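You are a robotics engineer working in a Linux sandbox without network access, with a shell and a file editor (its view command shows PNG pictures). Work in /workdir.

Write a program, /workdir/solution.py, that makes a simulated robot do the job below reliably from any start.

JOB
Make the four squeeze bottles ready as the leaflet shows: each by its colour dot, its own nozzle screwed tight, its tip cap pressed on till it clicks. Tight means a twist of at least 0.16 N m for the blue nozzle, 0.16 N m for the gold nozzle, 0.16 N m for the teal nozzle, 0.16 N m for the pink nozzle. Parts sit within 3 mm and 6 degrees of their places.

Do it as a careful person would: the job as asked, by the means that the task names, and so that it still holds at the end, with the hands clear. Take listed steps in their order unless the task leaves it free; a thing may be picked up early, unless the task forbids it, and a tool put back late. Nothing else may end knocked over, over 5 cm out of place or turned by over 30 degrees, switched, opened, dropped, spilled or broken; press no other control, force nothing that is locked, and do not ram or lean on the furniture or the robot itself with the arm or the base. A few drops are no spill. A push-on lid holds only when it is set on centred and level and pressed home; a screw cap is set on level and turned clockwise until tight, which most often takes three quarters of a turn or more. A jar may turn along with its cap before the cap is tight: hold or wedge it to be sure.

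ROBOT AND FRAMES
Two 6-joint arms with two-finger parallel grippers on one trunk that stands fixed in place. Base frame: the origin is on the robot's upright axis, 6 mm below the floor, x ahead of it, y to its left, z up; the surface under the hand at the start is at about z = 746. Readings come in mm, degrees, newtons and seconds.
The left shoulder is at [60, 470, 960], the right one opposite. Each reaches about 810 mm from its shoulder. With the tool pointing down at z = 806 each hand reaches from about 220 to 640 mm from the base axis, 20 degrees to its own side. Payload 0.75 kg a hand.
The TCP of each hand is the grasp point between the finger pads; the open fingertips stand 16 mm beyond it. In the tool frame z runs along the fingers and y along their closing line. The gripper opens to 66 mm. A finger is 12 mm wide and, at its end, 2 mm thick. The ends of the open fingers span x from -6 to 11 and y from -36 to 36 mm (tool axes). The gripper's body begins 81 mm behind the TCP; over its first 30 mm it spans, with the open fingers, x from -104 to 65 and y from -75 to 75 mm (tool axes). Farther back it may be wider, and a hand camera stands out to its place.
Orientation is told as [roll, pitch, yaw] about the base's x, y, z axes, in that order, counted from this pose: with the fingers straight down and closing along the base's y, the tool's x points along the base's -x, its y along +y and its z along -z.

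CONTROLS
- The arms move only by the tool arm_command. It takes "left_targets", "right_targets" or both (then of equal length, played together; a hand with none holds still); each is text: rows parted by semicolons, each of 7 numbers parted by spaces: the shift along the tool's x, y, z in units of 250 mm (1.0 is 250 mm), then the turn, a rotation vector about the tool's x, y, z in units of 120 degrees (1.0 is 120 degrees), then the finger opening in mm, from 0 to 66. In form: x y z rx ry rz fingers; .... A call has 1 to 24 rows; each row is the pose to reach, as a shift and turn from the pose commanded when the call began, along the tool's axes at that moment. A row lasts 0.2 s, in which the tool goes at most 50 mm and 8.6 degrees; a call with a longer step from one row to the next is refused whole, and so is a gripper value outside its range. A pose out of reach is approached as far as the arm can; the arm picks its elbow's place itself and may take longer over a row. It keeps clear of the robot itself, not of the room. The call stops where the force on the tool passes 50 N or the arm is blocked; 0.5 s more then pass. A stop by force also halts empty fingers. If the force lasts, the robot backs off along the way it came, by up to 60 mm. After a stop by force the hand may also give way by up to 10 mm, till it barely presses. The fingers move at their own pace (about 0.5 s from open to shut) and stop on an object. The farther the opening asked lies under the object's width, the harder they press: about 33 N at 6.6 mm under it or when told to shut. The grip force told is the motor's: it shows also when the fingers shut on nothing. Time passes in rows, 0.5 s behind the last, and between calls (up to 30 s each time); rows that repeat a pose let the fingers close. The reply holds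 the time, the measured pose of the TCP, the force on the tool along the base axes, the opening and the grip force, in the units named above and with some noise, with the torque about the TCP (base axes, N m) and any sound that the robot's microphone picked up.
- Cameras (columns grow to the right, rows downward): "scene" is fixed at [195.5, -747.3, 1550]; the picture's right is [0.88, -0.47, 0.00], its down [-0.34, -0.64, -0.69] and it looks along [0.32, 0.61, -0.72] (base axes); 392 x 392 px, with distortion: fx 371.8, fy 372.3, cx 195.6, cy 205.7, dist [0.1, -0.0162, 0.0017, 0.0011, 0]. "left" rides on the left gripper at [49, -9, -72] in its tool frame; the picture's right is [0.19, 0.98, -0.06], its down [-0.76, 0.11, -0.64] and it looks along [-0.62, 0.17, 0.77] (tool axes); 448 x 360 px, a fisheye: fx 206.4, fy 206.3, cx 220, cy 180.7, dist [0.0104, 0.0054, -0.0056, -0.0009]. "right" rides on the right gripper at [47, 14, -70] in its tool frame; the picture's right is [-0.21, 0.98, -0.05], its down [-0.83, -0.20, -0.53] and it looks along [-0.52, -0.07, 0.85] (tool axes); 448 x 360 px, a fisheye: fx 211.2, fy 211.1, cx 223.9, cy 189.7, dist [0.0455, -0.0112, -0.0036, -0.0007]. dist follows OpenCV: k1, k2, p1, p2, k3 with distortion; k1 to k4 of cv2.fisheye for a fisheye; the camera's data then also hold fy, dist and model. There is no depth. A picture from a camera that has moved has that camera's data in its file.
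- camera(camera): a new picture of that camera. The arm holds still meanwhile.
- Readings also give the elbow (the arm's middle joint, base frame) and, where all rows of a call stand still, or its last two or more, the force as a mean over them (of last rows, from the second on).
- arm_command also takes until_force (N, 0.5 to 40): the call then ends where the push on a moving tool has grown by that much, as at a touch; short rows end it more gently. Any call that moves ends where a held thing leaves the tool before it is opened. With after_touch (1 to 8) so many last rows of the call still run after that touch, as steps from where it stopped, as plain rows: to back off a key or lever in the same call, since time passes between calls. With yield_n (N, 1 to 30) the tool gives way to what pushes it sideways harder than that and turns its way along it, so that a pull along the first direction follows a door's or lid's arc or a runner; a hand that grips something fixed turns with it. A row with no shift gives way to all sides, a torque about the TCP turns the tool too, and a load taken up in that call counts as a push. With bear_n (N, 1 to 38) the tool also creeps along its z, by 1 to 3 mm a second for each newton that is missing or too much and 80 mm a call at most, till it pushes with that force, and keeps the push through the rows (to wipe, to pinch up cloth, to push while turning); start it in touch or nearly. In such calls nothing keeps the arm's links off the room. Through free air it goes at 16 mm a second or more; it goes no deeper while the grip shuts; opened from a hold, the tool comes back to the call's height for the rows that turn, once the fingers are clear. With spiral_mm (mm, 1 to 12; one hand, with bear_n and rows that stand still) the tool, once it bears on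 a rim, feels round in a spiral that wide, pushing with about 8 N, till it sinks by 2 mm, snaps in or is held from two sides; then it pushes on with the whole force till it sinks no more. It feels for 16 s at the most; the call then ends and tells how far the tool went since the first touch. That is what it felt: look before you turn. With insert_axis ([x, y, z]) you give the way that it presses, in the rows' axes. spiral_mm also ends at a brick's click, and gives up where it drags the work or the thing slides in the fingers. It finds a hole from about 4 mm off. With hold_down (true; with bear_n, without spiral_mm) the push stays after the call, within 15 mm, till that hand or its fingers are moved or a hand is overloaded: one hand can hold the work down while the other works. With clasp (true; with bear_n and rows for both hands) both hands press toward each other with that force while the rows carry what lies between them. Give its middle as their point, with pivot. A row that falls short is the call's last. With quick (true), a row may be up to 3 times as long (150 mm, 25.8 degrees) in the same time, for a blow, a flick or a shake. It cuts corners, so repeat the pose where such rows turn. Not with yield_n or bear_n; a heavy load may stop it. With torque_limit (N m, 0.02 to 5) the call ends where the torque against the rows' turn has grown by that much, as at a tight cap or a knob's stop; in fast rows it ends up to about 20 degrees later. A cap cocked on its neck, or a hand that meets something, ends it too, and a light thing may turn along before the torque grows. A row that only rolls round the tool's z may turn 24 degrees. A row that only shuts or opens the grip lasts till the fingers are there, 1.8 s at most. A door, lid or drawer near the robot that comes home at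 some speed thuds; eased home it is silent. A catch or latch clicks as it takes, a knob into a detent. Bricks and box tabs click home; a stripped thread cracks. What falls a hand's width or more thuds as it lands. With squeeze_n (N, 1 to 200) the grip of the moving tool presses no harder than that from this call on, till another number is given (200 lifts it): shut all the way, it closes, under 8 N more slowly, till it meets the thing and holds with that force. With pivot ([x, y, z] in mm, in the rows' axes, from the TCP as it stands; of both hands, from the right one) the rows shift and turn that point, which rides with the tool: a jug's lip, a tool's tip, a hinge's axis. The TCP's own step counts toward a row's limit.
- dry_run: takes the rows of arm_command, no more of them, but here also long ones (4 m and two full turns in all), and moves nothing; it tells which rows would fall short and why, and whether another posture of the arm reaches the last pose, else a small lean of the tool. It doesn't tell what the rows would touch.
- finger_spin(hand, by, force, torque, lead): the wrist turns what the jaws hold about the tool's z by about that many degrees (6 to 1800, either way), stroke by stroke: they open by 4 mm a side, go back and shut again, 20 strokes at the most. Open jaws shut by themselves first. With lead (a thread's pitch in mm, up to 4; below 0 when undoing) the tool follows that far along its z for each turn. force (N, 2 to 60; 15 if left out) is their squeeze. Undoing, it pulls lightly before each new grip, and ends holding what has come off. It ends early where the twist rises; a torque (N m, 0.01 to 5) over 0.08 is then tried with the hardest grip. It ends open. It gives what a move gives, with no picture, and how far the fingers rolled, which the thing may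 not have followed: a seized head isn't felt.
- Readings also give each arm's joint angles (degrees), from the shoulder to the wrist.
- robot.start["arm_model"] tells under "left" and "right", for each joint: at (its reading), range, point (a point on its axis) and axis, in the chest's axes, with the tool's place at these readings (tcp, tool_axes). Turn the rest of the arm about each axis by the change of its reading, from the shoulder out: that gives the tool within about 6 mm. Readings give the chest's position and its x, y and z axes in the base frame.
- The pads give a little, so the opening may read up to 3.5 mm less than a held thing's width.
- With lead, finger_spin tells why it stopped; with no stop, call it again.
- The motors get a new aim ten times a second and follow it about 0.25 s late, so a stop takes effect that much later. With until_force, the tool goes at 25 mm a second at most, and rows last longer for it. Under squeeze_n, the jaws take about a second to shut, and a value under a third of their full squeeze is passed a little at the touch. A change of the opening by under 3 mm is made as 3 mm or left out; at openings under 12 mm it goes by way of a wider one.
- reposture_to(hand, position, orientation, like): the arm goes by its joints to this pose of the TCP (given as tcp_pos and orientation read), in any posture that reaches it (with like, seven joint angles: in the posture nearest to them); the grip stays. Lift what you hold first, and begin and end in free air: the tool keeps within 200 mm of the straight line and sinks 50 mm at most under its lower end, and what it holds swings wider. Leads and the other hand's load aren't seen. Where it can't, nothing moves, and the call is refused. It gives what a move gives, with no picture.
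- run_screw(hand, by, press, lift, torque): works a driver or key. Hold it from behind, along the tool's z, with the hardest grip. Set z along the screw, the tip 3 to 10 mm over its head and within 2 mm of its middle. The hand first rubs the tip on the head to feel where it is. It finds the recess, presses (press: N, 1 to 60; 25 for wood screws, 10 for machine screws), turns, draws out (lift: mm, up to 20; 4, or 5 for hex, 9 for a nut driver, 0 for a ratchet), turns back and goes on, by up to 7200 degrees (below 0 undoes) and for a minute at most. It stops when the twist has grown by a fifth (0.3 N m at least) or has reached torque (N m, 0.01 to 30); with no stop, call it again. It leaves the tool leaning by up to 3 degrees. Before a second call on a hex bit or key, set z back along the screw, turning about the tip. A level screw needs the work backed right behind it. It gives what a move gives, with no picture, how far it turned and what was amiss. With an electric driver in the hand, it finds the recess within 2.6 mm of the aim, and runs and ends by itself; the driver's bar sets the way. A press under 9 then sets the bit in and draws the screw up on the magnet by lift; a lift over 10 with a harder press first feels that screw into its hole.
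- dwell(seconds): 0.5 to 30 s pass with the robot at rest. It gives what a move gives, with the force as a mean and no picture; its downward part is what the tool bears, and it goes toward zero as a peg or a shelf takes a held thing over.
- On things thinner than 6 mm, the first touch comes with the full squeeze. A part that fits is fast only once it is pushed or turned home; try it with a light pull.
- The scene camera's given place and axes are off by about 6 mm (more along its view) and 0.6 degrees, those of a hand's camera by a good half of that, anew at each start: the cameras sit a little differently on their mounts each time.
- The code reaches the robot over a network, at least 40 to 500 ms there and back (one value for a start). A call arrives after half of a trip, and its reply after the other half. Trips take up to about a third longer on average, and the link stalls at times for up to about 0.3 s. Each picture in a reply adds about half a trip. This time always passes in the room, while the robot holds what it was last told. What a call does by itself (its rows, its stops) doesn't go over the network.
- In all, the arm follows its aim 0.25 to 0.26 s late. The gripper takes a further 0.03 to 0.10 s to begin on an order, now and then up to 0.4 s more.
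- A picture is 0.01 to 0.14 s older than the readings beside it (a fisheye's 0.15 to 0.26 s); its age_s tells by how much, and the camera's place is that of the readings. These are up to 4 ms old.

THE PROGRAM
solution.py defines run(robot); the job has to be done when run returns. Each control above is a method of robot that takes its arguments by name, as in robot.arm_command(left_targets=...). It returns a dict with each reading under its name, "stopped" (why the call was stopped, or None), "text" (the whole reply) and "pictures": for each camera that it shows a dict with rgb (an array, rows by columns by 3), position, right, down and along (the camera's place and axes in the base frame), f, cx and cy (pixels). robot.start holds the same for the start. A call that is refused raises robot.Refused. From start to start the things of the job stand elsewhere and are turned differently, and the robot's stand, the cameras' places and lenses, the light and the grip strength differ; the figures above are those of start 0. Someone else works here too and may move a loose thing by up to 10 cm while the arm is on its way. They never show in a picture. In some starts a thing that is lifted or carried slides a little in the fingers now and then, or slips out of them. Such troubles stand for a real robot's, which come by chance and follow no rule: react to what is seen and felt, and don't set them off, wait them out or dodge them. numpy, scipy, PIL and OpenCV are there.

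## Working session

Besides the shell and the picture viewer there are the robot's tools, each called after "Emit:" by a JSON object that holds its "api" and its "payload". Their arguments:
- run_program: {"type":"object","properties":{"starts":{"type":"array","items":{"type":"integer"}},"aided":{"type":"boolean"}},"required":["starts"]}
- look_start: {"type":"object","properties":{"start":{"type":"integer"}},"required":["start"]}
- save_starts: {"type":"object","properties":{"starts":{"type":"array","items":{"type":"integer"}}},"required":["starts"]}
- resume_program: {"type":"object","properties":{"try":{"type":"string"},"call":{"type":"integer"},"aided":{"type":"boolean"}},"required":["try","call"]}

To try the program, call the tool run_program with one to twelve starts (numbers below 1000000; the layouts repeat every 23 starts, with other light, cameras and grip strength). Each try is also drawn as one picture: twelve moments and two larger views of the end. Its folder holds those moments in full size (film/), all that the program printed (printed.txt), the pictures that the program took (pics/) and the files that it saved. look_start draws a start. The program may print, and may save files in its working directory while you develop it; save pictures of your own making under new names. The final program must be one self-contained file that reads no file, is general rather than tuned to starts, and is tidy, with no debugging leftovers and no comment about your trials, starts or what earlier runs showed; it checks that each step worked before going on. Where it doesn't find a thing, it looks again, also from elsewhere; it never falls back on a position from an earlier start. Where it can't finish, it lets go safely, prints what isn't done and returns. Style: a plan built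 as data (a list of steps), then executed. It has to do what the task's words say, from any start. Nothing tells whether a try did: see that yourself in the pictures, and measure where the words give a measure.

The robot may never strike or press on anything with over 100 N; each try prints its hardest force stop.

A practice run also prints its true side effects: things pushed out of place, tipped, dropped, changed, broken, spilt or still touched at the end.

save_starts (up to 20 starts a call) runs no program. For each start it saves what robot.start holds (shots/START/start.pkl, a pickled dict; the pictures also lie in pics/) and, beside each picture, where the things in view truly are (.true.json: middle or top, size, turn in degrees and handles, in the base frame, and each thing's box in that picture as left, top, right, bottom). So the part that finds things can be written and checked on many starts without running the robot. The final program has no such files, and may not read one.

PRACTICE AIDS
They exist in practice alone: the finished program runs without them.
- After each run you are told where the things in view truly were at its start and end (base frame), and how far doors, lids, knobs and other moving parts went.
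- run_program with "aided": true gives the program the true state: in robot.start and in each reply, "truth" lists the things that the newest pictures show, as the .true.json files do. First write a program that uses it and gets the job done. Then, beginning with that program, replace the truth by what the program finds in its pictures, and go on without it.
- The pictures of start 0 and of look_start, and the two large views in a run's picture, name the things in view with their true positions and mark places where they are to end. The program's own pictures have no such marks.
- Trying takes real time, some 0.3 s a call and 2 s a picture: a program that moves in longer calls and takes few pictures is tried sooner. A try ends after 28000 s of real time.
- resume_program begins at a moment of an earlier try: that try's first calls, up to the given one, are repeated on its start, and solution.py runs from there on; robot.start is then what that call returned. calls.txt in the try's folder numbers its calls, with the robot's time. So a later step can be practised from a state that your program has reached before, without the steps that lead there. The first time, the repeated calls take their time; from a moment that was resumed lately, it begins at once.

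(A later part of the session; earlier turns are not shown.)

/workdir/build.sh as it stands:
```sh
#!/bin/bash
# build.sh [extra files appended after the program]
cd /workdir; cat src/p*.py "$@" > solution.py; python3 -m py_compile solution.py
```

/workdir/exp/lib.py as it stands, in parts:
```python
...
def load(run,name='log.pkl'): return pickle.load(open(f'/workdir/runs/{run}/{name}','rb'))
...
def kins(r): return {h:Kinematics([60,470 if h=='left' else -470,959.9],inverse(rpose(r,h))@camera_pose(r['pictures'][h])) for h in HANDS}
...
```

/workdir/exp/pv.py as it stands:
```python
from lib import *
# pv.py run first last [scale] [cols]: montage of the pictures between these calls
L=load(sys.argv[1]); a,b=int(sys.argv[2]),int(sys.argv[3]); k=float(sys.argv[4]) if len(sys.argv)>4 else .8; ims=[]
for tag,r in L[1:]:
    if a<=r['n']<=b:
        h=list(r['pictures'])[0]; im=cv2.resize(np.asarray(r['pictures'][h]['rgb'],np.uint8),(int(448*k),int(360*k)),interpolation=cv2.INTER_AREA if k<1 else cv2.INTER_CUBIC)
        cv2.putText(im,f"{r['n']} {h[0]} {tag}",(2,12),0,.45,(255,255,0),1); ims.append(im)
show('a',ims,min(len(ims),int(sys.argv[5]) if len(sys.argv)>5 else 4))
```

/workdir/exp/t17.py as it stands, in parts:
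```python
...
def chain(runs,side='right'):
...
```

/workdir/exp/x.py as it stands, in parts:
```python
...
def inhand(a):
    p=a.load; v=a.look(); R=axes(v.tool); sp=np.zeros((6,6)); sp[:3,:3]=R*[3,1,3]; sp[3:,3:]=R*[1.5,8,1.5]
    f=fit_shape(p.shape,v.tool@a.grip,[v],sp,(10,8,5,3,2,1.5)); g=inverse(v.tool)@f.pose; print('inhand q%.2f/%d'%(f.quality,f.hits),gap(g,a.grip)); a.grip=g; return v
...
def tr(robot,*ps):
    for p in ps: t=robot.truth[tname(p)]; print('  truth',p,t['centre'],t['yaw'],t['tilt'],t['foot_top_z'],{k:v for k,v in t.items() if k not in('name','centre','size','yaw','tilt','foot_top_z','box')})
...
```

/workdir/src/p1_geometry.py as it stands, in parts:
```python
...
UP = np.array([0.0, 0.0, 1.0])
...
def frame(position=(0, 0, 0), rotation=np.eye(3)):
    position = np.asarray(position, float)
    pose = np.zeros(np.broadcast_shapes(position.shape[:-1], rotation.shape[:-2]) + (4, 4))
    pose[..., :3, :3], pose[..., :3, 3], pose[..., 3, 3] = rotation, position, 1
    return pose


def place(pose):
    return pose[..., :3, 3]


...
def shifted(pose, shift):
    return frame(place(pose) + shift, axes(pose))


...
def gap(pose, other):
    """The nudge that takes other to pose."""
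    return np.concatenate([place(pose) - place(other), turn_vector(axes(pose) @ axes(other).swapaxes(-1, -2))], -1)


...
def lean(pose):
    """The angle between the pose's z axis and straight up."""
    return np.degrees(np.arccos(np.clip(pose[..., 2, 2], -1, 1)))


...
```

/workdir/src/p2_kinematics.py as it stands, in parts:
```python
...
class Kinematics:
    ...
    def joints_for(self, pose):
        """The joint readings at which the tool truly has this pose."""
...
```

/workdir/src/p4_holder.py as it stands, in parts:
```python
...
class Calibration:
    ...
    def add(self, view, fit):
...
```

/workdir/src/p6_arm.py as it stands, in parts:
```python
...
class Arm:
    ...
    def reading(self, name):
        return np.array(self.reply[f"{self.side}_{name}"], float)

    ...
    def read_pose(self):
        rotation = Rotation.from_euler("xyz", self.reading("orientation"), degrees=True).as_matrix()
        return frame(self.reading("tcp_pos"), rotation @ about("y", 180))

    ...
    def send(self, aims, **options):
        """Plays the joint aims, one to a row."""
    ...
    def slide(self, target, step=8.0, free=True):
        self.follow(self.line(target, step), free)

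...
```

```bash
cd /workdir && cat tab.py exp/t16.py exp/t17.py; ls runs exp; cat shots/5/pics/*scene.true.json 2>/dev/null | head -80; ls shots/5
```

```text
import json,pickle,numpy as np
def truth(s):
    T={}
    for c in ('scene','left','right'):
        for t in json.load(open(f'shots/{s}/pics/000_{c}.true.json'))['things']: T[t['name']]=t
    return T
if __name__=='__main__':
  names=set()
  for s in list(range(25))+[26]:
    T=truth(s); names|=set(T)
    def f(n):
        if n not in T: return '-'
        t=T[n]; return '%d,%d,%d/%d/%d'%(*t['centre'],t['yaw'],t['tilt'])
    C=['blue','gold','teal','pink']
    print(s,'H',f('squeeze bottle holder'),T['squeeze bottle holder']['size'],T['blue squeeze bottle']['size'],T['blue nozzle']['size'],T['blue tip cap']['size'])
    print('  B',*[f(c+' squeeze bottle') for c in C])
    print('  N',*[f(c+' nozzle') for c in C])
    print('  C',*[f(c+' tip cap') for c in C])
  print(names)
from lib import *
ims=[]
for run in sys.argv[1:]:
    R=Replay(run); S=Scout(R); t=time.time(); S.survey(); print(time.time()-t); checkpoint(R,S,f'/workdir/runs/{run}'); sc=S.scene
    im=np.dstack([sc.relief*20,np.minimum(sc.flat,60)*2,0*sc.flat]).astype(np.uint8); sp=grid(*[c+MAP_CELL*np.arange(n) for c,n in zip(MAP_CORNER,MAP_SIZE)],[sc.table+12]).reshape(*MAP_SIZE,3)
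    im[np.min([b.distance(sp) for b in sc.blocks()],0)<0]=255
    for n in('nozzle board','bottle board','bottle rack leaflet'):
        b=R.truth.get(n)
        if b: print(b); P=carry(frame(b['centre']+gauge(R,sc),about('z',b['yaw'])),np.array(b['size'])/2*[[1,1,0],[1,-1,0],[-1,-1,0],[-1,1,0]]); cv2.polylines(im,[np.round((P[:,:2]-MAP_CORNER)/MAP_CELL).astype(np.int32)[:,::-1]],True,(0,0,255))
    ims.append(im)
show('a',ims,2)
from lib import *
def chain(runs,side='right'):
    out=[]; cmd=None; K=kins(load(runs[0][0])[0][1])[side]
    for run,last in runs:
        for n,k,kw,r in load(run,'moves.pkl'):
            if n>last: break
            if k=='reposture_to' and kw['hand']==side: cmd=frame(kw['position'],Rotation.from_euler('xyz',kw['orientation'],degrees=True).as_matrix()@about('y',180))
            elif side+'_targets' in kw:
                if r['stopped'] or 'bear_n' in kw: cmd=None
                if cmd is None: continue
                row=np.array(kw[side+'_targets'].split(';')[-1].split(),float); cmd=cmd@frame(row[:3]*250,turn(row[3:6]*120))
            else: continue
            q=K.read_joints(rpose(r,side)); J=gap(K.read_pose(q+.01*np.eye(6)),K.read_pose(q))/np.radians(.01)*[1e-3,1e-3,1e-3,*[np.radians(1)]*3]
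            out.append((n,q,K.read_joints(cmd)-q,J@np.r_[r[side+'_contact_force'],r[side+'_ft_torque']]))
    return map(np.array,zip(*out))
if __name__=='__main__':
  for runs,side in (([('013_start5',123),('014_start5',177),('016_start5',217),('017_start5',277),('018_start5',314),('021_start5',999)],'right'),([('013_start0',999)],'left'),([('013_start2',999)],'right'),([('013_start3',999)],'left')):
    n,q,d,tau=chain(runs,side); print(len(n))
    for j in range(6):
        A=np.c_[d[:,j],np.ones(len(d))]; c=np.linalg.lstsq(A,-tau[:,j],rcond=None)[0]; print(' ',j,c,'res %.3f sd %.2f corr %.2f'%(np.std(A@c+tau[:,j]),d[:,j].std(),np.corrcoef(d[:,j],-tau[:,j])[0,1]))
    if n[-1]>300:
        for i in range(-5,0): print(n[i],d[i],-tau[i])
exp:
O.pkl
base.py
dev.py
e1.py
e2.py
e3.py
err_006_start12.pkl
err_006_start20.pkl
err_006_start8.pkl
lib.py
m2.py
mt.py
pv.py
t1.py
t10.py
t11.py
t12.py
t13.py
t14.py
t15.py
t16.py
t17.py
t2.py
t3.py
t4.py
t5.py
t6.py
t7.py
t8.py
t9.py
vis.py
x.py

runs:
002_start1
004_start0
005_start5
006_start12
006_start20
006_start8
007_start0
008_start20
009_start8
010_start8
011_start5
012_start5
013_start0
013_start2
013_start3
013_start5
014_start5
015_start5
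016_start5
017_start5
018_start5
019_start5
020_start5
021_start5
022_start5
023_start5
024_start5
{"time_s": 0.0, "things": [{"name": "squeeze bottle holder", "centre": [467.0, -100.0, 769.0], "size": [277.0, 99.0, 40.0], "yaw": -93.0, "tilt": 0, "foot_top_z": [749.0, 788.0], "box": [166, 202, 240, 246]}, {"name": "blue squeeze bottle", "centre": [509.0, 341.0, 807.0], "size": [40.0, 40.0, 97.0], "yaw": -178.0, "tilt": 0, "foot_top_z": [759.0, 856.0], "box": [142, 168, 155, 189]}, {"name": "gold squeeze bottle", "centre": [608.0, 135.0, 807.0], "size": [40.0, 40.0, 97.0], "yaw": 152.0, "tilt": 0, "foot_top_z": [759.0, 856.0], "box": [191, 175, 202, 202]}, {"name": "teal squeeze bottle", "centre": [407.0, 131.0, 797.0], "size": [40.0, 40.0, 97.0], "yaw": -53.0, "tilt": 0, "foot_top_z": [749.0, 846.0], "box": [140, 183, 155, 213]}, {"name": "pink squeeze bottle", "centre": [549.0, 200.0, 807.0], "size": [40.0, 40.0, 97.0], "yaw": 22.0, "tilt": 0, "foot_top_z": [759.0, 856.0], "box": [167, 173, 181, 200]}, {"name": "blue nozzle", "centre": [462.0, -557.0, 773.0], "size": [29.0, 29.0, 44.0], "yaw": 78.0, "tilt": 90, "foot_top_z": [759.0, 788.0], "box": [320, 278, 343, 298]}, {"name": "gold nozzle", "centre": [437.0, -435.0, 773.0], "size": [29.0, 29.0, 44.0], "yaw": 49.0, "tilt": 90, "foot_top_z": [759.0, 788.0], "box": [265, 259, 280, 274]}, {"name": "teal nozzle", "centre": [508.0, -457.0, 773.0], "size": [29.0, 29.0, 44.0], "yaw": -179.0, "tilt": 90, "foot_top_z": [759.0, 788.0], "box": [295, 251, 315, 266]}, {"name": "pink nozzle", "centre": [543.0, -369.0, 773.0], "size": [29.0, 29.0, 44.0], "yaw": 131.0, "tilt": 90, "foot_top_z": [759.0, 788.0], "box": [276, 238, 295, 251]}, {"name": "blue tip cap", "centre": [257.0, -300.0, 755.0], "size": [13.0, 13.0, 21.0], "yaw":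 39.0, "tilt": 90, "foot_top_z": [749.0, 762.0], "box": [166, 263, 173, 269]}, {"name": "gold tip cap", "centre": [297.0, -454.0, 765.0], "size": [13.0, 13.0, 21.0], "yaw": 66.0, "tilt": 90, "foot_top_z": [759.0, 772.0], "box": [223, 282, 230, 294]}, {"name": "teal tip cap", "centre": [334.0, -327.0, 765.0], "size": [13.0, 13.0, 21.0], "yaw": -98.0, "tilt": 90, "foot_top_z": [759.0, 772.0], "box": [200, 255, 209, 263]}, {"name": "pink tip cap", "centre": [341.0, -457.0, 765.0], "size": [13.0, 13.0, 21.0], "yaw": 34.0, "tilt": 90, "foot_top_z": [759.0, 772.0], "box": [239, 278, 250, 288]}, {"name": "nozzle board", "centre": [428.0, -430.0, 754.0], "size": [258.0, 266.0, 10.0], "yaw": -103.0, "tilt": 0, "foot_top_z": [749.0, 759.0], "box": [190, 243, 363, 319]}, {"name": "bottle board", "centre": [576.0, 216.0, 754.0], "size": [258.0, 266.0, 10.0], "yaw": -118.0, "tilt": 0, "foot_top_z": [749.0, 759.0], "box": [155, 189, 216, 209]}]}pics
start.pkl
```

View /workdir/start0/pics/000_scene.png

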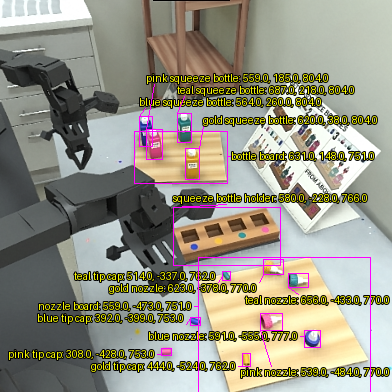

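```bash
cd /workdir && python3 tab.py | head -92 | cut -c1-150 | sed 's/\.0//g' | paste - - - - | awk '{gsub(/\[[^]]*\]/,""); print}' | tr -s ' \t' ' '
```

```text
0 H 580,-228,766/-12/0 B 564,260,804/74/0 620,38,804/157/0 687,218,804/171/0 559,185,804/171/0 N 591,-555,777/87/0 623,-378,770/-58/90 656,-433,770/-44/90 539,-484,770/-27/90 C 392,-399,753/-50/90 444,-524,762/54/90 514,-337,762/-99/90 308,-428,753/-25/90
1 H 510,148,764/-45/0 B 342,368,800/28/0 380,545,800/100/0 547,465,800/165/0 553,555,800/147/0 N 710,-226,768/-102/90 608,-155,768/27/90 635,-50,768/6/90 655,-132,768/-108/90 C 495,-213,760/149/90 448,-141,760/-3/90 421,-76,760/-120/90 443,-262,760/62/90
2 H 471,-66,752/88/0 B 416,250,789/100/0 322,274,789/86/0 394,49,752/174/90 517,144,789/-53/0 N 630,-478,747/62/90 643,-283,755/153/90 652,-339,755/-167/90 547,-326,755/-63/90 C 247,-252,739/-57/90 467,-427,747/62/90 391,-251,747/-50/90 250,-328,739/138/90
3 H 579,-78,766/54/0 B 662,145,803/145/0 590,325,803/-117/0 428,199,803/102/0 514,183,803/-111/0 N 570,-472,776/134/0 621,-242,769/10/90 639,-310,769/-142/90 534,-304,769/47/90 C 365,-363,761/-72/90 383,-416,761/-148/90 336,-221,752/-30/90 410,-376,765/-54/0
4 H 597,154,754/-73/0 B 434,605,791/50/0 535,401,791/-37/0 435,447,791/-13/0 633,544,791/134/0 N 582,-73,757/149/90 587,-251,757/-136/90 645,-24,757/140/90 525,-92,757/134/90 C 436,-171,749/-103/90 306,-191,740/68/90 440,-31,749/-103/90 455,-94,749/-114/90
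5 H 467,-100,769/-93/0 B 509,341,807/-178/0 608,135,807/152/0 407,131,797/-53/0 549,200,807/22/0 N 462,-557,773/78/90 437,-435,773/49/90 508,-457,773/-179/90 543,-369,773/131/90 C 257,-300,755/39/90 297,-454,765/66/90 334,-327,765/-98/90 341,-457,765/34/90
6 H 517,30,752/-12/0 B 486,241,789/-40/0 456,361,789/-173/0 579,353,789/-155/0 555,223,789/38/0 N 511,-377,756/-98/90 642,-188,743/156/114 626,-359,756/122/90 605,-429,756/-148/90 C 401,-292,739/52/90 363,-351,739/-77/90 443,-197,739/-44/90 415,-400,739/-33/90
7 H 505,-150,762/11/0 B 555,295,797/8/0 571,228,797/-8/0 341,89,789/-129/0 420,231,797/-104/0 N 480,-399,765/-90/90 615,-328,765/-16/90 601,-437,765/-148/90 576,-387,765/-37/90 C 251,-302,749/70/90 413,-445,758/94/90 422,-275,758/-111/90 318,-380,749/-117/90
8 H 487,-2,765/78/0 B 601,192,803/-123/0 457,384,793/133/0 730,369,803/126/0 489,273,803/-107/0 N 591,-301,770/-65/90 543,-214,770/-65/90 428,-234,770/176/90 539,-415,770/-52/90 C 344,-211,752/-93/90 407,-275,762/-127/90 303,-152,752/-32/90 385,-329,762/-15/90
9 H 624,87,760/-116/0 B 696,341,798/-151/0 360,348,788/25/0 435,317,788/70/0 618,360,798/-25/0 N 628,-353,755/68/90 637,-275,764/78/90 646,-86,764/148/90 547,-292,764/33/90 C 406,-133,756/71/90 308,-291,746/12/90 421,-189,756/-170/90 471,-302,756/-93/90
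10 H 510,122,752/15/0 B 454,318,788/-72/0 657,418,788/75/0 372,452,788/135/0 577,522,788/65/0 N 674,-263,752/80/114 628,-149,755/-158/90 680,-209,755/-58/90 599,-216,752/136/114 C 479,-192,747/-131/90 488,-351,748/92/90 415,-145,747/97/90 506,-256,748/-145/90
11 H 494,27,767/-177/0 B 553,433,804/-33/0 525,236,804/-84/0 376,244,804/-150/0 387,340,804/-86/0 N 746,-382,759/21/114 587,-152,771/-150/90 639,-283,771/-79/90 533,-241,771/-153/90 C 463,-225,764/120/90 440,-387,754/103/90 421,-207,763/103/90 466,-309,764/-130/90
12 H 532,26,763/123/0 B 641,309,800/-171/0 514,327,800/-156/0 441,238,791/-174/0 416,464,800/15/0 N 497,-161,767/-25/90 630,-214,767/118/90 548,-331,767/-141/90 506,-261,767/9/90 C 366,-195,759/150/90 371,-352,759/63/90 425,-108,750/4/90 253,-184,750/-155/90
13 H 521,-8,756/-26/0 B 597,197,792/145/0 390,392,792/-122/0 414,173,792/-24/0 523,294,792/-49/0 N 668,-382,760/-75/93 531,-311,760/60/90 624,-443,760/42/90 669,-239,760/151/90 C 480,-368,752/-176/90 423,-388,752/140/90 360,-247,744/16/90 433,-448,752/153/90
14 H 512,-97,755/180/0 B 576,126,792/21/0 390,193,792/-124/0 525,262,792/-14/0 368,307,792/-69/0 N 596,-441,766/153/0 677,-246,759/58/90 660,-387,759/-164/90 576,-323,759/106/90 C 469,-300,751/169/90 489,-514,742/176/90 394,-363,751/-57/90 303,-269,742/-90/90
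15 H 535,-112,768/164/0 B 511,181,806/-143/0 670,253,806/5/0 560,297,806/-45/0 521,100,806/2/0 N 595,-486,773/166/90 589,-347,773/73/90 575,-543,773/33/90 499,-385,773/28/90 C 360,-365,755/-29/90 212,-382,755/90/90 410,-357,765/43/90 274,-328,755/-83/90
16 H 542,33,750/-34/0 B 718,371,787/73/0 506,312,787/122/0 607,273,787/87/0 532,377,787/-88/0 N 563,-206,755/-135/90 550,-287,755/89/90 482,-206,755/117/90 638,-207,755/-47/90 C 369,-236,747/-144/90 399,-173,747/-151/90 447,-59,738/65/90 274,-101,738/119/90
17 H 506,-75,758/11/0 B 636,86,795/57/0 645,216,795/-29/0 436,209,786/-93/0 536,325,795/87/0 N 599,-496,762/113/90 580,-276,762/-140/90 483,-329,762/-174/90 608,-392,762/-176/90 C 415,-317,754/52/90 430,-445,754/54/90 419,-264,754/33/90 307,-301,745/-72/90
18 H 473,-105,762/164/0 B 670,306,799/82/0 428,211,799/106/0 634,143,799/121/0 - N 562,-443,766/82/90 485,-489,766/-17/90 490,-295,766/-12/90 485,-361,766/-46/90 C 343,-371,758/32/90 207,-385,749/0/90 376,-278,758/61/90 351,-316,758/-112/90
19 H 555,59,755/-168/0 B 540,324,792/-57/0 462,452,792/-171/0 409,326,792/-62/0 632,285,792/157/0 N 565,-203,759/158/90 652,-143,750/-73/90 447,-245,759/7/90 624,-356,759/102/90 C 425,-349,751/-50/90 370,-297,751/-85/90 367,-174,751/-3/90 412,-314,755/93/0
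20 H 525,68,764/169/0 B 464,352,801/-113/0 405,231,801/-69/0 570,286,801/110/0 547,399,801/-14/0 N 673,-390,768/-102/90 602,-158,768/-55/90 680,-215,768/32/16 508,-242,768/145/90 C 431,-243,760/172/90 454,-371,760/143/90 321,-205,750/-99/90 403,-358,760/122/90
21 H 536,-135,760/176/0 B 489,197,797/-80/0 647,122,797/-127/0 549,275,797/156/0 658,240,797/110/0 N 693,-488,752/-166/114 619,-297,761/118/114 605,-390,761/115/114 528,-431,761/-80/114 C 382,-336,756/-144/90 346,-439,747/-177/90 372,-250,756/113/90 395,-376,760/82/0
22 H 498,121,768/111/0 B 350,532,805/57/0 275,506,805/70/0 327,341,805/131/0 386,486,805/-29/0 N 521,-190,772/87/90 668,-166,772/-3/90 698,-105,763/173/90 578,-98,772/-40/90 C 423,-98,764/177/90 460,-312,764/-170/90 440,-185,764/16/90 431,-208,764/151/90
```

```bash
cd /workdir/exp && python3 pv.py 014_start5 124 180 0.6 5; python3 - <<'E'
from lib import *
for run in ('014_start5','015_start5','016_start5','017_start5','018_start5','019_start5','020_start5','021_start5','022_start5','023_start5'):
    L=load(run); print(run,[(r['n'],t) for t,r in L[1:]])
E
```

```text
014_start5 [(124, 'viewpoints'), (128, 'close_views'), (131, 'close_views'), (133, 'close_views'), (139, 'pick'), (149, 'pick'), (152, 'inhand'), (156, 'inhand'), (164, 'inhand'), (173, 'inhand'), (177, 'body')]
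015_start5 [(179, 'viewpoints'), (181, 'close_views'), (183, 'close_views'), (184, 'viewpoints'), (186, 'close_views'), (188, 'close_views'), (191, 'close_views')]
016_start5 [(179, 'viewpoints'), (181, 'close_views'), (183, 'close_views'), (184, 'viewpoints'), (186, 'close_views'), (188, 'close_views'), (191, 'close_views'), (197, 'pick'), (200, 'pick'), (203, 'inhand'), (206, 'inhand'), (210, 'inhand'), (217, 'inhand')]
017_start5 [(221, 'body'), (237, 'body'), (253, 'body'), (262, 'body'), (272, 'body')]
018_start5 [(283, 'body'), (298, 'body'), (314, 'body'), (326, 'body')]
019_start5 [(316, 'viewpoints'), (318, 'close_views'), (321, 'close_views'), (328, 'tt'), (330, 'tt'), (332, 'tt'), (334, 'tt'), (336, 'tt'), (338, 'tt'), (340, 'tt'), (342, 'tt')]
020_start5 [(324, 'tt'), (326, 'tt')]
021_start5 [(323, 'tt'), (325, 'tt'), (327, 'tt'), (329, 'tt'), (331, 'tt'), (336, 'viewpoints'), (338, 'close_views'), (341, 'close_views'), (343, 'close_views'), (344, 'viewpoints'), (346, 'close_views'), (348, 'close_views'), (350, 'close_views'), (355, 'pick'), (359, 'pick'), (362, 'inhand'), (373, 'inhand'), (382, 'inhand')]
022_start5 [(375, 'tt'), (377, 'tt'), (379, 'tt'), (381, 'tt'), (383, 'tt')]
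023_start5 []
```

View /workdir/v/a.png

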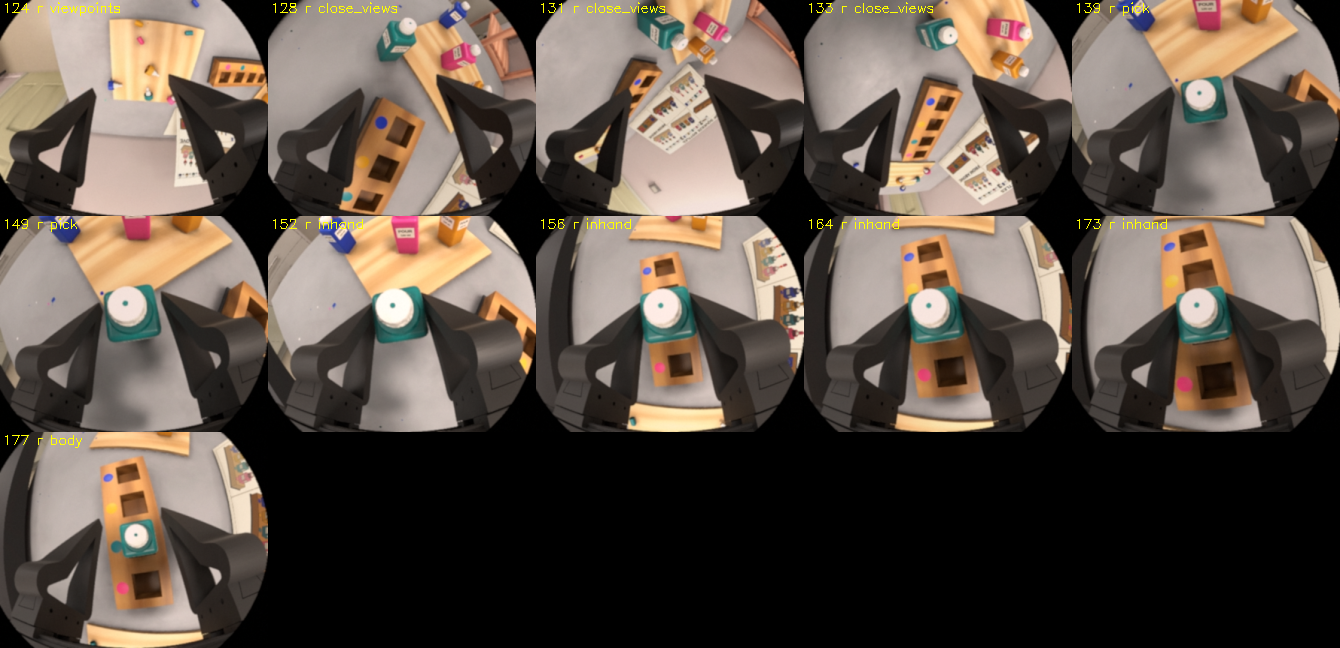

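```bash
cd /workdir/exp && python3 - <<'E'
from lib import *
seen=set()
for run in ('019_start5','020_start5','021_start5','022_start5','024_start5'):
    for n,k,kw,r in load(run,'moves.pkl'):
        if r['stopped'] and r['stopped'][:25] not in seen: seen.add(r['stopped'][:25]); print(run,n,repr(r['stopped']))
        if 'heard' in r['text']: print(run,n,[x for x in r if not x.startswith(('left','right'))],r.get('heard'))
K=kins(load('013_start5')[0][1])['right']
for run,a,b in (('014_start5',154,176),('016_start5',205,217),('021_start5',363,382)):
  for n,k,kw,r in load(run,'moves.pkl'):
    if a<=n<=b: print(n,r['right_tcp_pos'],end='; ')
  print()
E
tail -n 30 ../runs/024_start5/printed.txt | cut -c1-200; ls ../runs/022_start5
```

```text
019_start5 329 'stopped in row 13 (right hand): the torque grew by the amount asked; the commanded pose is now the measured one'
019_start5 331 'stopped in row 4 (right hand): the torque grew by the amount asked; the commanded pose is now the measured one'
019_start5 341 'stopped in row 19 (right hand): the torque grew by the amount asked; the commanded pose is now the measured one'
021_start5 324 'stopped in row 3 (right hand): the torque grew by the amount asked; the commanded pose is now the measured one'
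022_start5 378 ['stopped', 'text', 't', 'chest position', 'chest axes', 'heard'] snap
154 [466.8, -80.5, 936.1]; 155 [481.2, -137.4, 917.0]; 157 [481.0, -137.5, 875.0]; 158 [480.9, -137.4, 870.4]; 159 [479.4, -137.3, 868.5]; 160 [480.5, -136.9, 869.8]; 161 [480.9, -136.5, 870.1]; 162 [480.5, -137.5, 869.3]; 163 [480.2, -136.9, 869.2]; 165 [480.2, -137.1, 863.3]; 166 [480.3, -137.2, 859.2]; 167 [480.9, -137.0, 850.6]; 168 [480.8, -137.3, 844.1]; 169 [481.2, -137.4, 839.4]; 170 [481.0, -136.4, 837.8]; 171 [481.1, -136.3, 837.7]; 172 [482.6, -136.4, 837.6]; 174 [482.6, -136.4, 837.7]; 175 [482.9, -136.2, 838.0]; 176 [479.9, -136.9, 885.7]; 
205 [481.2, -140.9, 912.1]; 207 [483.0, -140.3, 885.2]; 208 [481.9, -139.6, 880.8]; 209 [482.2, -138.9, 881.9]; 211 [481.2, -138.9, 878.4]; 212 [481.9, -139.2, 875.3]; 213 [482.6, -139.0, 873.1]; 214 [482.3, -139.0, 872.0]; 215 [482.8, -139.1, 871.8]; 216 [483.3, -138.6, 871.7]; 
363 [445.6, -220.5, 913.5]; 364 [464.8, -140.1, 940.2]; 365 [467.1, -138.9, 917.1]; 366 [466.7, -139.8, 913.8]; 367 [466.7, -139.6, 914.1]; 368 [467.9, -138.8, 912.6]; 369 [467.1, -139.7, 911.2]; 370 [467.3, -140.3, 911.9]; 371 [466.6, -139.3, 911.3]; 372 [467.0, -140.0, 912.8]; 374 [467.2, -140.3, 908.2]; 375 [467.7, -139.3, 906.3]; 376 [467.8, -139.4, 902.5]; 377 [468.0, -139.1, 899.4]; 378 [467.3, -139.8, 895.6]; 379 [467.1, -140.2, 892.7]; 380 [469.1, -139.2, 892.5]; 381 [469.6, -138.4, 892.7]; 
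(126, 131) -12 [ 1.71 -0.7   2.48 -0.77  0.18 -0.38] [-9.7 18.9 21.8]
(136, 139) -6 [ 1.26 -0.83  2.04  0.26 -0.35  0.12] [-15.4  -1.1  34. ]
(143, 149) -15 [ 1.    0.32  1.19  0.21 -0.26 -0.11] [-17.6   0.   26.8]
(152, 157) -12 [ 3.98  0.27  3.72  0.01 -1.24 -0.09] [-35.3  -1.1  24. ]
n 160
Traceback (most recent call last):
  File "solution.py", line 1278, in run
    try: body(robot,S,S.scene)
         ~~~~^^^^^^^^^^^^^^^^^
  File "solution.py", line 1293, in body
    S.go(a,a.kinematics.joints_for(shifted(T,40*UP))); a.slide(shifted(T,6*UP)); n0=robot.n
                                                       ~~~~~~~^^^^^^^^^^^^^^^^^
  File "solution.py", line 873, in slide
    self.follow(self.line(target, step), free)
                ~~~~~~~~~^^^^^^^^^^^^^^
  File "solution.py", line 869, in line
    raise Setback(f"the {self.side} arm cannot reach there")
<run_path>.Setback: the left arm cannot reach there
calls.txt
film
film.png
log.pkl
moves.pkl
pics
printed.txt
solution.py
state373.pkl
state383.pkl
```

```bash
cd /workdir/exp && python3 - <<'E'
from t17 import *
n,q,d,tau=chain([('013_start5',123),('014_start5',177),('016_start5',217)],'right')
np.set_printoptions(formatter={'float':lambda x:'%6.2f'%x})
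for i in range(1,len(n)):
    if 136<=n[i]<=172 or 205<=n[i]: print(n[i],'dq',q[i]-q[i-1],'aim-q',d[i])
E
```

```text
136 dq [  1.14  -1.83   7.84 -14.45 -16.92 -102.11] aim-q [  0.21  -3.39   0.41  -0.57  -0.55  -0.05]
137 dq [  0.67   4.06   4.12  -7.18  -8.26 -46.17] aim-q [ -0.01  -0.19  -0.37   0.11   0.02  -0.39]
138 dq [ -0.00   1.80   0.81  -2.66  -1.50   2.72] aim-q [ -0.03  -0.20  -0.30  -0.24  -0.27   0.21]
140 dq [  0.02   2.75  -1.21  -2.28  -1.40   2.82] aim-q [  0.04  -0.41  -0.63  -0.82  -0.18   0.79]
141 dq [ -0.03   0.04   0.13  -0.40   0.10   0.26] aim-q [  0.08  -2.76   0.13  -0.64   0.10   0.76]
142 dq [  0.06   0.05  -0.06  -0.29   0.11   0.55] aim-q [  0.09  -2.93   0.28  -0.40  -0.40   0.37]
143 dq [ -0.03   0.01   0.36  -0.04  -0.25   0.10] aim-q [ -0.03  -3.09   0.04   0.26  -0.22  -0.23]
144 dq [  0.02  -0.08  -0.19   0.75   0.24  -0.67] aim-q [  0.02  -3.16  -0.64  -0.42   0.06   0.34]
145 dq [ -0.02  -0.04   0.43  -0.88  -0.36   1.23] aim-q [ -0.00  -3.23  -0.22  -0.10  -0.07  -0.18]
146 dq [  0.04  -0.02  -0.16  -0.33   0.28   0.18] aim-q [ -0.01  -3.32  -0.86   0.60   0.08  -0.91]
147 dq [ -0.03  -0.23   0.09   0.44  -0.21  -0.72] aim-q [ -0.08  -3.18  -1.01   0.41  -0.06  -0.43]
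148 dq [ -0.02   0.00  -0.06  -0.29  -0.05   0.21] aim-q [  0.01  -0.55  -1.07  -0.17  -0.12   0.28]
150 dq [ -0.02   0.04  -0.29   0.13  -0.13   0.09] aim-q [  0.03  -0.58  -0.78  -0.31   0.02   0.19]
151 dq [  0.02  -4.01  -0.09   6.07   3.07  -6.79] aim-q [ -0.03  -3.36  -1.01   0.43   0.26  -0.87]
153 dq [-14.18 -12.67  12.72  37.19   5.65  66.08] aim-q [ -0.18  -3.08  -0.24   0.40   0.19   0.22]
154 dq [-15.58 -13.79  13.81  41.05   6.30  71.78] aim-q [ -0.12  -2.93  -0.22  -0.00   0.06   0.72]
155 dq [-12.34   0.67  10.73  31.52   4.76  57.59] aim-q [  0.06  -0.09  -0.37   0.40   0.01   0.08]
157 dq [  0.03   4.56   1.47   4.74  -2.26  -6.75] aim-q [  0.12  -0.25  -0.03   0.68  -0.23  -0.15]
158 dq [  0.01   0.55   0.08   0.55  -0.18  -0.68] aim-q [  0.24  -0.39  -0.03   0.46  -0.20   0.26]
159 dq [  0.12   0.06   0.17  -0.18  -0.11   0.79] aim-q [  0.15  -0.40  -0.24   0.09   0.04   0.23]
160 dq [ -0.02   0.01  -0.28  -0.10   0.10   0.11] aim-q [ -0.10  -0.39  -0.72   0.71   0.21  -0.43]
161 dq [ -0.01   0.04  -0.03   0.29   0.00  -0.41] aim-q [ -0.06  -0.52   0.08   0.50   0.02  -0.16]
162 dq [ -0.05  -0.05   0.16  -0.18  -0.07   0.03] aim-q [ -0.00  -1.39  -0.01   0.08   0.08   0.38]
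163 dq [  0.04   0.07  -0.04   0.14   0.10   0.21] aim-q [  0.08  -0.40  -0.15   0.51   0.19   0.05]
165 dq [  0.03   0.65   0.08   0.40  -0.36  -1.12] aim-q [ -0.02  -0.34   0.11   0.83  -0.13  -0.40]
166 dq [ -0.03   0.53  -0.00   0.44  -0.08  -0.50] aim-q [ -0.01  -0.40   0.18   0.89  -0.25  -0.61]
167 dq [  0.04   1.09  -0.02   0.92  -0.49  -1.34] aim-q [ -0.00  -0.51   0.32   0.99  -0.14  -0.71]
168 dq [ -0.03   0.73   0.36   1.38  -0.42  -1.80] aim-q [ -0.00  -0.24   0.03   0.62  -0.08  -0.34]
169 dq [ -0.00   0.59   0.04   0.69  -0.29  -0.73] aim-q [  0.04  -0.32  -0.21   0.44   0.05  -0.32]
170 dq [  0.07   0.28   0.07   0.77  -0.05  -0.87] aim-q [ -0.01  -0.22  -0.30   0.04   0.30   0.02]
171 dq [ -0.01   0.04   0.02   0.18   0.01  -0.54] aim-q [ -0.08   0.13  -0.58  -0.27  -0.02   0.03]
172 dq [ -0.09   0.13  -0.03   0.62  -0.09  -0.57] aim-q [  0.05   0.39  -0.55  -0.16  -0.16   0.07]
205 dq [  5.27   7.20 -10.45  51.55  13.28  -7.58] aim-q [ -0.01  -0.35  -0.23   0.40   0.16  -0.15]
207 dq [ -0.04   3.00   0.86   2.94  -1.83  -4.83] aim-q [  0.11  -0.37   0.50   0.89  -0.17  -0.63]
208 dq [  0.13   0.37   0.34   0.53  -0.39  -0.76] aim-q [  0.11  -0.37   0.41   0.97  -0.07  -0.66]
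209 dq [  0.00  -0.07   0.13   0.60  -0.08  -0.41] aim-q [ -0.08  -2.64   0.33   0.55   0.33  -0.36]
211 dq [ -0.02   0.40   0.13   0.35   0.10  -0.99] aim-q [ -0.07  -0.31   0.31   0.53  -0.26   0.05]
212 dq [ -0.03   0.33   0.12   0.42  -0.34  -0.06] aim-q [  0.02  -0.30   0.16   0.40  -0.10   0.13]
213 dq [ -0.02   0.31   0.07   0.56  -0.22  -1.17] aim-q [  0.12  -0.27  -0.20   0.04  -0.05   0.34]
214 dq [  0.03   0.09   0.04  -0.03  -0.07   0.07] aim-q [  0.08  -0.01  -0.16  -0.25  -0.16   0.52]
215 dq [ -0.10   0.12   0.03   0.45   0.08  -0.33] aim-q [  0.15   0.22  -0.04   0.27  -0.40  -0.35]
216 dq [  0.03   0.02   0.11   0.46  -0.24  -0.55] aim-q [  0.18   0.54  -0.07  -0.31  -0.33  -0.28]
```

```bash
cd /workdir/exp && python3 - <<'E'
from lib import *
M=load('014_start5','moves.pkl')
for k in ('left_tcp_pos','left_orientation','left_joint angles','left_elbow','left_contact_force','left_ft_torque'):
    a=np.array([r[k] for n,_,kw,r in M[8:]]); print(k,a[0],a.std(0)*10)
L=load('014_start5'); p=L[3][1]['pictures']['right']; print({k:v for k,v in p.items() if k!='rgb'})
print(L[3][1]['text'][:600])
E
```

```text
left_tcp_pos [ 329.8  469.7 1022.7] [0.   0.28 0.  ]
left_orientation [-0.2 -0.7 -0.4] [0. 0. 0.]
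left_joint angles [ -0.1 -16.7   0.  114.8   0.2  81.3  -0.6] [0. 0. 0. 0. 0. 0. 0.]
left_elbow [  30.8  470.  1264. ] [0. 0. 0.]
left_contact_force [ 2.4 -1.3  1.3] [3.75 5.02 4.62]
left_ft_torque [ 0.04  0.11 -0.02] [0.18 0.16 0.18]
{'position': array([258.4, 138.8, 927.6]), 'right': array([0.6 , 0.55, 0.58]), 'down': array([-0.19, -0.61,  0.77]), 'along': array([ 0.78, -0.58, -0.26]), 'f': 197.8, 'cx': 210.6, 'cy': 177.3, 'fy': 197.7, 'dist': array([ 0.06,  0.01, -0.01, -0.  ]), 'model': 'fisheye', 'age_s': 0.26}
taken
```

```bash
cd /workdir && cat > exp/e3.py <<'E'
FROM=('021_start5',373)
def body(robot,S,sc):
    a=S.arms[1]; p=a.load; s=p.scale
    under=sc.parts[Nozzle if isinstance(p,Cap) else Bottle,p.colour]
    goal=frame(place(under.pose)+UP*s*(33 if isinstance(p,Cap) else 57.9)); entry=12.5 if isinstance(p,Cap) else 7
    T0=a.pose; h0=place(T0@a.grip)[2]-goal[2,3]; print('h0',h0,place(T0@a.grip)-place(goal),lean(T0@a.grip)); T=shifted(T0,(entry-h0)*UP)
    for off in [(0,0),(1,0),(-1,0),(0,1),(0,-1),(2,0),(-2,0),(0,2),(0,-2),(3,0),(-3,0),(0,3),(0,-3),(4,0),(-4,0),(0,4),(0,-4)]:
        G=shifted(T,np.r_[off,0]); out=[]
        for h in (9,5,2,-1,-4,-6):
            a.slide(shifted(G,h*UP),3,h>0); e=place(a.pose)-place(T); out.append(e)
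            if h<0 and e[2]-h>3.5: break
        print(off,' '.join('%.1f,%.1f,%.1f'%tuple(e) for e in out[1:]),a.reply.get('heard',''))
    a.slide(shifted(T,5*UP)); inhand(a)
E
./build.sh exp/dev.py exp/x.py exp/e3.py
```

```text
(no output)
```

Emit:
{"api": "resume_program", "payload": {"try": "021_start5", "call": 373, "aided": true}}

```text
start 5: the program ran to its end; ended at 841 s after 104 calls; force stops 0; side effects: sq tip teal is still touched; picture: runs/025_start5/film.png
truly, at the start (base frame, mm): squeeze bottle holder middle [467.0, -100.0, 769.0], turned -93.0 degrees; blue squeeze bottle middle [509.0, 341.0, 807.0], turned -178.0 degrees; gold squeeze bottle middle [608.0, 135.0, 807.0], turned 152.0 degrees; teal squeeze bottle middle [407.0, 131.0, 797.0], turned -53.0 degrees; pink squeeze bottle middle [549.0, 200.0, 807.0], turned 22.0 degrees; blue nozzle middle [462.0, -557.0, 773.0], turned 78.0 degrees; gold nozzle middle [437.0, -435.0, 773.0], turned 49.0 degrees; teal nozzle middle [508.0, -457.0, 773.0], turned -179.0 degrees; pink nozzle middle [543.0, -369.0, 773.0], turned 131.0 degrees; blue tip cap middle [257.0, -300.0, 755.0], turned 39.0 degrees; gold tip cap middle [297.0, -454.0, 765.0], turned 66.0 degrees; teal tip cap middle [334.0, -327.0, 765.0], turned -98.0 degrees; pink tip cap middle [341.0, -457.0, 765.0], turned 34.0 degrees; nozzle board middle [428.0, -430.0, 754.0], turned -103.0 degrees; bottle board middle [576.0, 216.0, 754.0], turned -118.0 degrees
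truly, at the end (base frame, mm): squeeze bottle holder middle [468.0, -98.0, 769.0], turned -94.0 degrees; blue squeeze bottle middle [509.0, 341.0, 807.0], turned -178.0 degrees; gold squeeze bottle middle [608.0, 135.0, 807.0], turned 152.0 degrees; teal squeeze bottle middle [474.0, -132.0, 809.0], turned -5.0 degrees; pink squeeze bottle middle [549.0, 200.0, 807.0], turned 22.0 degrees; blue nozzle middle [465.0, -557.0, 773.0], turned -12.0 degrees; gold nozzle middle [434.0, -433.0, 773.0], turned 139.0 degrees; teal nozzle middle [474.0, -132.0, 866.0], turned -99.0 degrees; pink nozzle middle [545.0, -368.0, 773.0], turned 41.0 degrees; blue tip cap middle [257.0, -300.0, 755.0], turned 39.0 degrees; gold tip cap middle [296.0, -453.0, 765.0], turned 145.0 degrees; teal tip cap middle [474.0, -133.0, 910.0], turned -180.0 degrees; pink tip cap middle [341.0, -456.0, 765.0], turned 113.0 degrees; bottle rack leaflet middle [754.0, -173.0, 882.0], turned -104.0 degrees; nozzle board middle [428.0, -430.0, 754.0], turned -103.0 degrees; bottle board middle [576.0, 216.0, 754.0], turned -118.0 degrees
h0 14.811889597302866 [-1.15 -0.16 14.81] 2.0045427693120783
(0, 0) 0.6,0.7,7.1 -0.0,0.4,2.6 0.2,-0.3,-0.4 0.0,-1.0,-3.8 0.1,-0.7,-4.9 
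(1, 0) 0.6,-1.6,5.5 0.9,-0.3,2.2 0.7,0.8,-0.3 0.7,1.3,-4.0 0.7,-0.1,-6.2 
(-1, 0) -0.1,0.7,4.1 -0.3,0.8,3.2 -0.5,-0.6,-0.8 -0.6,-0.5,-3.5 -0.3,1.1,-4.9 
(0, 1) 0.2,2.0,5.6 0.1,0.3,1.7 0.2,0.5,-0.4 0.5,-0.1,-4.0 0.7,0.8,-5.5 
(0, -1) 0.4,-0.7,4.8 -0.1,-0.6,2.1 -0.1,-1.7,-1.9 0.5,-1.5,-4.0 0.3,-1.9,-6.0 
(2, 0) 2.4,-0.6,4.9 2.3,-1.5,0.3 2.5,-0.4,-1.1 2.5,-0.2,-3.3 2.7,0.2,-5.8 
(-2, 0) -2.5,-1.0,2.7 -2.0,1.0,1.9 -1.5,0.8,0.7 -1.8,-0.2,-2.7 -1.8,-0.3,-4.8 
(0, 2) 0.2,3.0,6.0 0.7,2.5,3.2 0.2,2.3,-0.3 -0.6,1.8,-2.9 0.5,2.2,-4.4 
(0, -2) -0.5,-1.7,6.0 0.2,-0.9,2.2 -0.2,-2.2,-0.2 0.1,-2.4,-3.5 0.3,-2.1,-5.3 
(3, 0) 3.3,-0.4,5.5 3.5,-0.1,2.1 3.1,-1.0,-1.4 3.1,-0.5,-3.9 3.4,-0.4,-6.1 
(-3, 0) -2.5,0.6,5.9 -2.7,0.1,2.0 -2.6,0.4,-1.5 -2.5,-0.1,-3.8 -2.4,-0.5,-6.0 
(0, 3) -0.0,3.0,4.7 -0.1,2.5,2.2 -0.1,2.6,-1.2 0.1,2.6,-4.3 0.3,2.8,-6.4 
(0, -3) -1.1,-3.9,4.6 0.2,-3.2,2.5 0.7,-1.6,-0.3 -0.2,-2.8,-4.0 -0.1,-2.7,-5.6 
(4, 0) 4.9,0.9,5.0 4.2,0.5,1.7 4.3,-0.2,-1.1 4.2,-0.6,-3.8 4.0,-0.8,-6.4 
(-4, 0) -3.9,-0.9,4.3 -3.9,-0.1,1.2 -4.1,0.2,-0.9 -4.4,-0.5,-3.7 -4.6,-0.0,-6.4 
(0, 4) 0.0,5.5,5.3 0.2,3.0,2.2 -0.2,2.3,-2.6 0.4,3.1,-4.3 -0.1,3.9,-6.5 
(0, -4) 0.1,-4.2,3.2 -0.3,-5.4,1.9 0.8,-3.2,-0.0 -0.2,-4.0,-6.2 -0.1,-3.9,-6.2 
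inhand q0.76/21 [ 0.08 -0.   -0.07  0.36 -0.44 -0.41]
n 477
```

```bash
cd /workdir && cat > exp/e3.py <<'E'
FROM=('021_start5',373)
STIFF=np.array([2.0,4.6,4.5,1.0,1.5,.2])
def press(a,target,forces):
    q=a.joints; K=a.kinematics; lever=gap(K.read_pose(q+.01*np.eye(6)),K.read_pose(q))[:,2]/np.radians(10); trim=0; print('lever',lever)
    for F in forces:
        on=K.joints_for(shifted(target,(a.pose-target)[2,3]*UP)); trim=trim+.7*(on-a.joints)
        a.send([on+trim-F*lever/STIFF-np.clip(lever/.03,-1,1)*a.dead_band-a.sag]*2)
        print('  ',F,gap(a.pose,target).round(1),a.reading('contact_force'),a.reply.get('heard',''))
        if a.reply.get('heard'): break
    print('  trim',trim,on-a.joints)
def body(robot,S,sc):
    a=S.arms[1]; p=a.load; s=p.scale
    T0=a.pose; T=shifted(T0,-14.8*UP)
    for off in [(6,0),(0,4),(-3,0),(0,-2),(0,0)]:
        G=shifted(T,np.r_[off,0]); out=[]
        for h in (20,15,10,6,3,0,-2):
            a.slide(shifted(G,h*UP),3,h>13); e=place(a.pose)-place(T); out.append(e)
        print(off,' '.join('%.1f,%.1f,%.1f'%tuple(e) for e in out[1:]),a.reply.get('heard','')); inhand(a); tr(robot,p,sc.parts[Nozzle,'teal'])
        press(a,G,(5,10,15,20,25,30)); h=a.reply.get('heard'); inhand(a); tr(robot,p,sc.parts[Nozzle,'teal'])
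        if h: break
E
./build.sh exp/dev.py exp/x.py exp/e3.py
```

```text
(no output)
```

Emit:
{"api": "resume_program", "payload": {"try": "021_start5", "call": 373, "aided": true}}

```text
start 5: the program crashed; ended at 724 s after 16 calls; force stops 0; side effects: sq tip teal is still touched; picture: runs/026_start5/film.png
truly, at the start (base frame, mm): squeeze bottle holder middle [467.0, -100.0, 769.0], turned -93.0 degrees; blue squeeze bottle middle [509.0, 341.0, 807.0], turned -178.0 degrees; gold squeeze bottle middle [608.0, 135.0, 807.0], turned 152.0 degrees; teal squeeze bottle middle [407.0, 131.0, 797.0], turned -53.0 degrees; pink squeeze bottle middle [549.0, 200.0, 807.0], turned 22.0 degrees; blue nozzle middle [462.0, -557.0, 773.0], turned 78.0 degrees; gold nozzle middle [437.0, -435.0, 773.0], turned 49.0 degrees; teal nozzle middle [508.0, -457.0, 773.0], turned -179.0 degrees; pink nozzle middle [543.0, -369.0, 773.0], turned 131.0 degrees; blue tip cap middle [257.0, -300.0, 755.0], turned 39.0 degrees; gold tip cap middle [297.0, -454.0, 765.0], turned 66.0 degrees; teal tip cap middle [334.0, -327.0, 765.0], turned -98.0 degrees; pink tip cap middle [341.0, -457.0, 765.0], turned 34.0 degrees; nozzle board middle [428.0, -430.0, 754.0], turned -103.0 degrees; bottle board middle [576.0, 216.0, 754.0], turned -118.0 degrees
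truly, at the end (base frame, mm): squeeze bottle holder middle [468.0, -98.0, 769.0], turned -94.0 degrees; blue squeeze bottle middle [509.0, 341.0, 807.0], turned -178.0 degrees; gold squeeze bottle middle [608.0, 135.0, 807.0], turned 152.0 degrees; teal squeeze bottle middle [473.0, -132.0, 809.0], turned -5.0 degrees; pink squeeze bottle middle [549.0, 200.0, 807.0], turned 22.0 degrees; blue nozzle middle [465.0, -557.0, 773.0], turned -12.0 degrees; gold nozzle middle [434.0, -433.0, 773.0], turned 139.0 degrees; teal nozzle middle [473.0, -132.0, 866.0], turned -99.0 degrees; pink nozzle middle [545.0, -368.0, 773.0], turned 41.0 degrees; blue tip cap middle [257.0, -300.0, 755.0], turned 39.0 degrees; gold tip cap middle [296.0, -453.0, 765.0], turned 145.0 degrees; teal tip cap middle [478.0, -134.0, 898.0], turned 180.0 degrees; pink tip cap middle [341.0, -456.0, 765.0], turned 113.0 degrees; bottle rack leaflet middle [754.0, -173.0, 882.0], turned -104.0 degrees; nozzle board middle [428.0, -430.0, 754.0], turned -103.0 degrees; bottle board middle [576.0, 216.0, 754.0], turned -118.0 degrees
(6, 0) 6.7,0.9,17.3 7.1,0.6,10.6 6.9,-0.0,6.7 7.3,-0.0,6.3 8.0,0.1,5.9 7.8,1.1,5.9 
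inhand q0.72/19 [ 0.09 -0.05 -0.19 -0.15 -0.92  0.18]
  truth teal tip cap [481.0, -132.0, 898.0] -180.0 1 [888.0, 908.0] {}
  truth teal nozzle [474.0, -131.0, 866.0] -99.0 0 [844.0, 888.0] {}
lever [ 0.   -0.51 -0.32 -0.11  0.03  0.  ]
   5 [-0.3 -0.6  6.1 -0.3  0.1  0.3] [ 2.1  0.7 11.8] 
   10 [-1.1 -1.2  6.4 -0.2  0.4 -0.1] [ 2.9 -1.  15.1] 
   15 [-1.2 -1.   6.3  0.1  0.3 -0.4] [ 5.1  3.  18.4] 
   20 [-1.5 -0.6  6.   0.5  0.4 -0.4] [ 3.4  4.5 23. ] 
   25 [-0.1 -1.   5.7  0.6  0.4 -0.3] [ 5.2  6.2 31.7] 
   30 [-0.6 -1.1  5.8  0.3  0.3 -0.1] [ 0.2 -2.6 31.3] 
  trim [ 0.16  0.58 -0.75 -0.38  0.4  -0.3 ] [ 0.14  0.3  -0.3  -0.39  0.28  0.1 ]
inhand q0.78/21 [-0.22  0.07  0.54  0.84 -0.89 -0.92]
  truth teal tip cap [478.0, -134.0, 898.0] 180.0 1 [887.0, 908.0] {}
  truth teal nozzle [473.0, -132.0, 866.0] -99.0 0 [844.0, 887.0] {}
n 388
Traceback (most recent call last):
  File "solution.py", line 1278, in run
    try: body(robot,S,S.scene)
         ~~~~^^^^^^^^^^^^^^^^^
  File "solution.py", line 1304, in body
    a.slide(shifted(G,h*UP),3,h>13); e=place(a.pose)-place(T); out.append(e)
    ~~~~~~~^^^^^^^^^^^^^^^^^^^^^^^^
  File "solution.py", line 873, in slide
    self.follow(self.line(target, step), free)
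    ~~~~~~~~~~~^^^^^^^^^^^^^^^^^^^^^^^^^^^^^^^
  File "solution.py", line 841, in follow
    self.send(aims, **options)
    ~~~~~~~~~^^^^^^^^^^^^^^^^^
  File "solution.py", line 830, in send
    self.reply = self.robot.arm_command(**{f"{self.side}_targets": targets}, **options)
                 ~~~~~~~~~~~~~~~~~~~~~~^^^^^^^^^^^^^^^^^^^^^^^^^^^^^^^^^^^^^^^^^^^^^^^^
  File "solution.py", line 1227, in g
    r=f(**kw); s.n+=1; s.state.update(r); s.truth.update({t['name']:t for t in r.get('truth',[])})
Refused: row 1 steps farther than a row can; nothing moved
```

```bash
cd /workdir && cat > exp/e3.py <<'E'
FROM=('021_start5',373)
def body(robot,S,sc):
    a=S.arms[1]; p=a.load; s=p.scale
    T=shifted(a.pose,(6-14.8)*UP)
    for off in [(0,0),(1,0),(-1,0),(0,1),(0,-1),(2,0),(-2,0),(0,2),(0,-2),(3,0),(-3,0),(0,3),(0,-3),(4,0),(-4,0),(0,4),(0,-4)]:
        G=shifted(T,np.r_[off,0]); out=[]
        for h in (9,5,2,-1,-4,-6):
            a.slide(shifted(G,h*UP),3,h>0); e=place(a.pose)-place(T); out.append(e)
            if h<0 and e[2]-h>3.5: break
        print(off,' '.join('%.1f,%.1f,%.1f'%tuple(e) for e in out[2:]),a.reply.get('heard',''))
    a.slide(shifted(T,5*UP)); inhand(a)
E
./build.sh exp/dev.py exp/x.py exp/e3.py
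```

```text
(no output)
```

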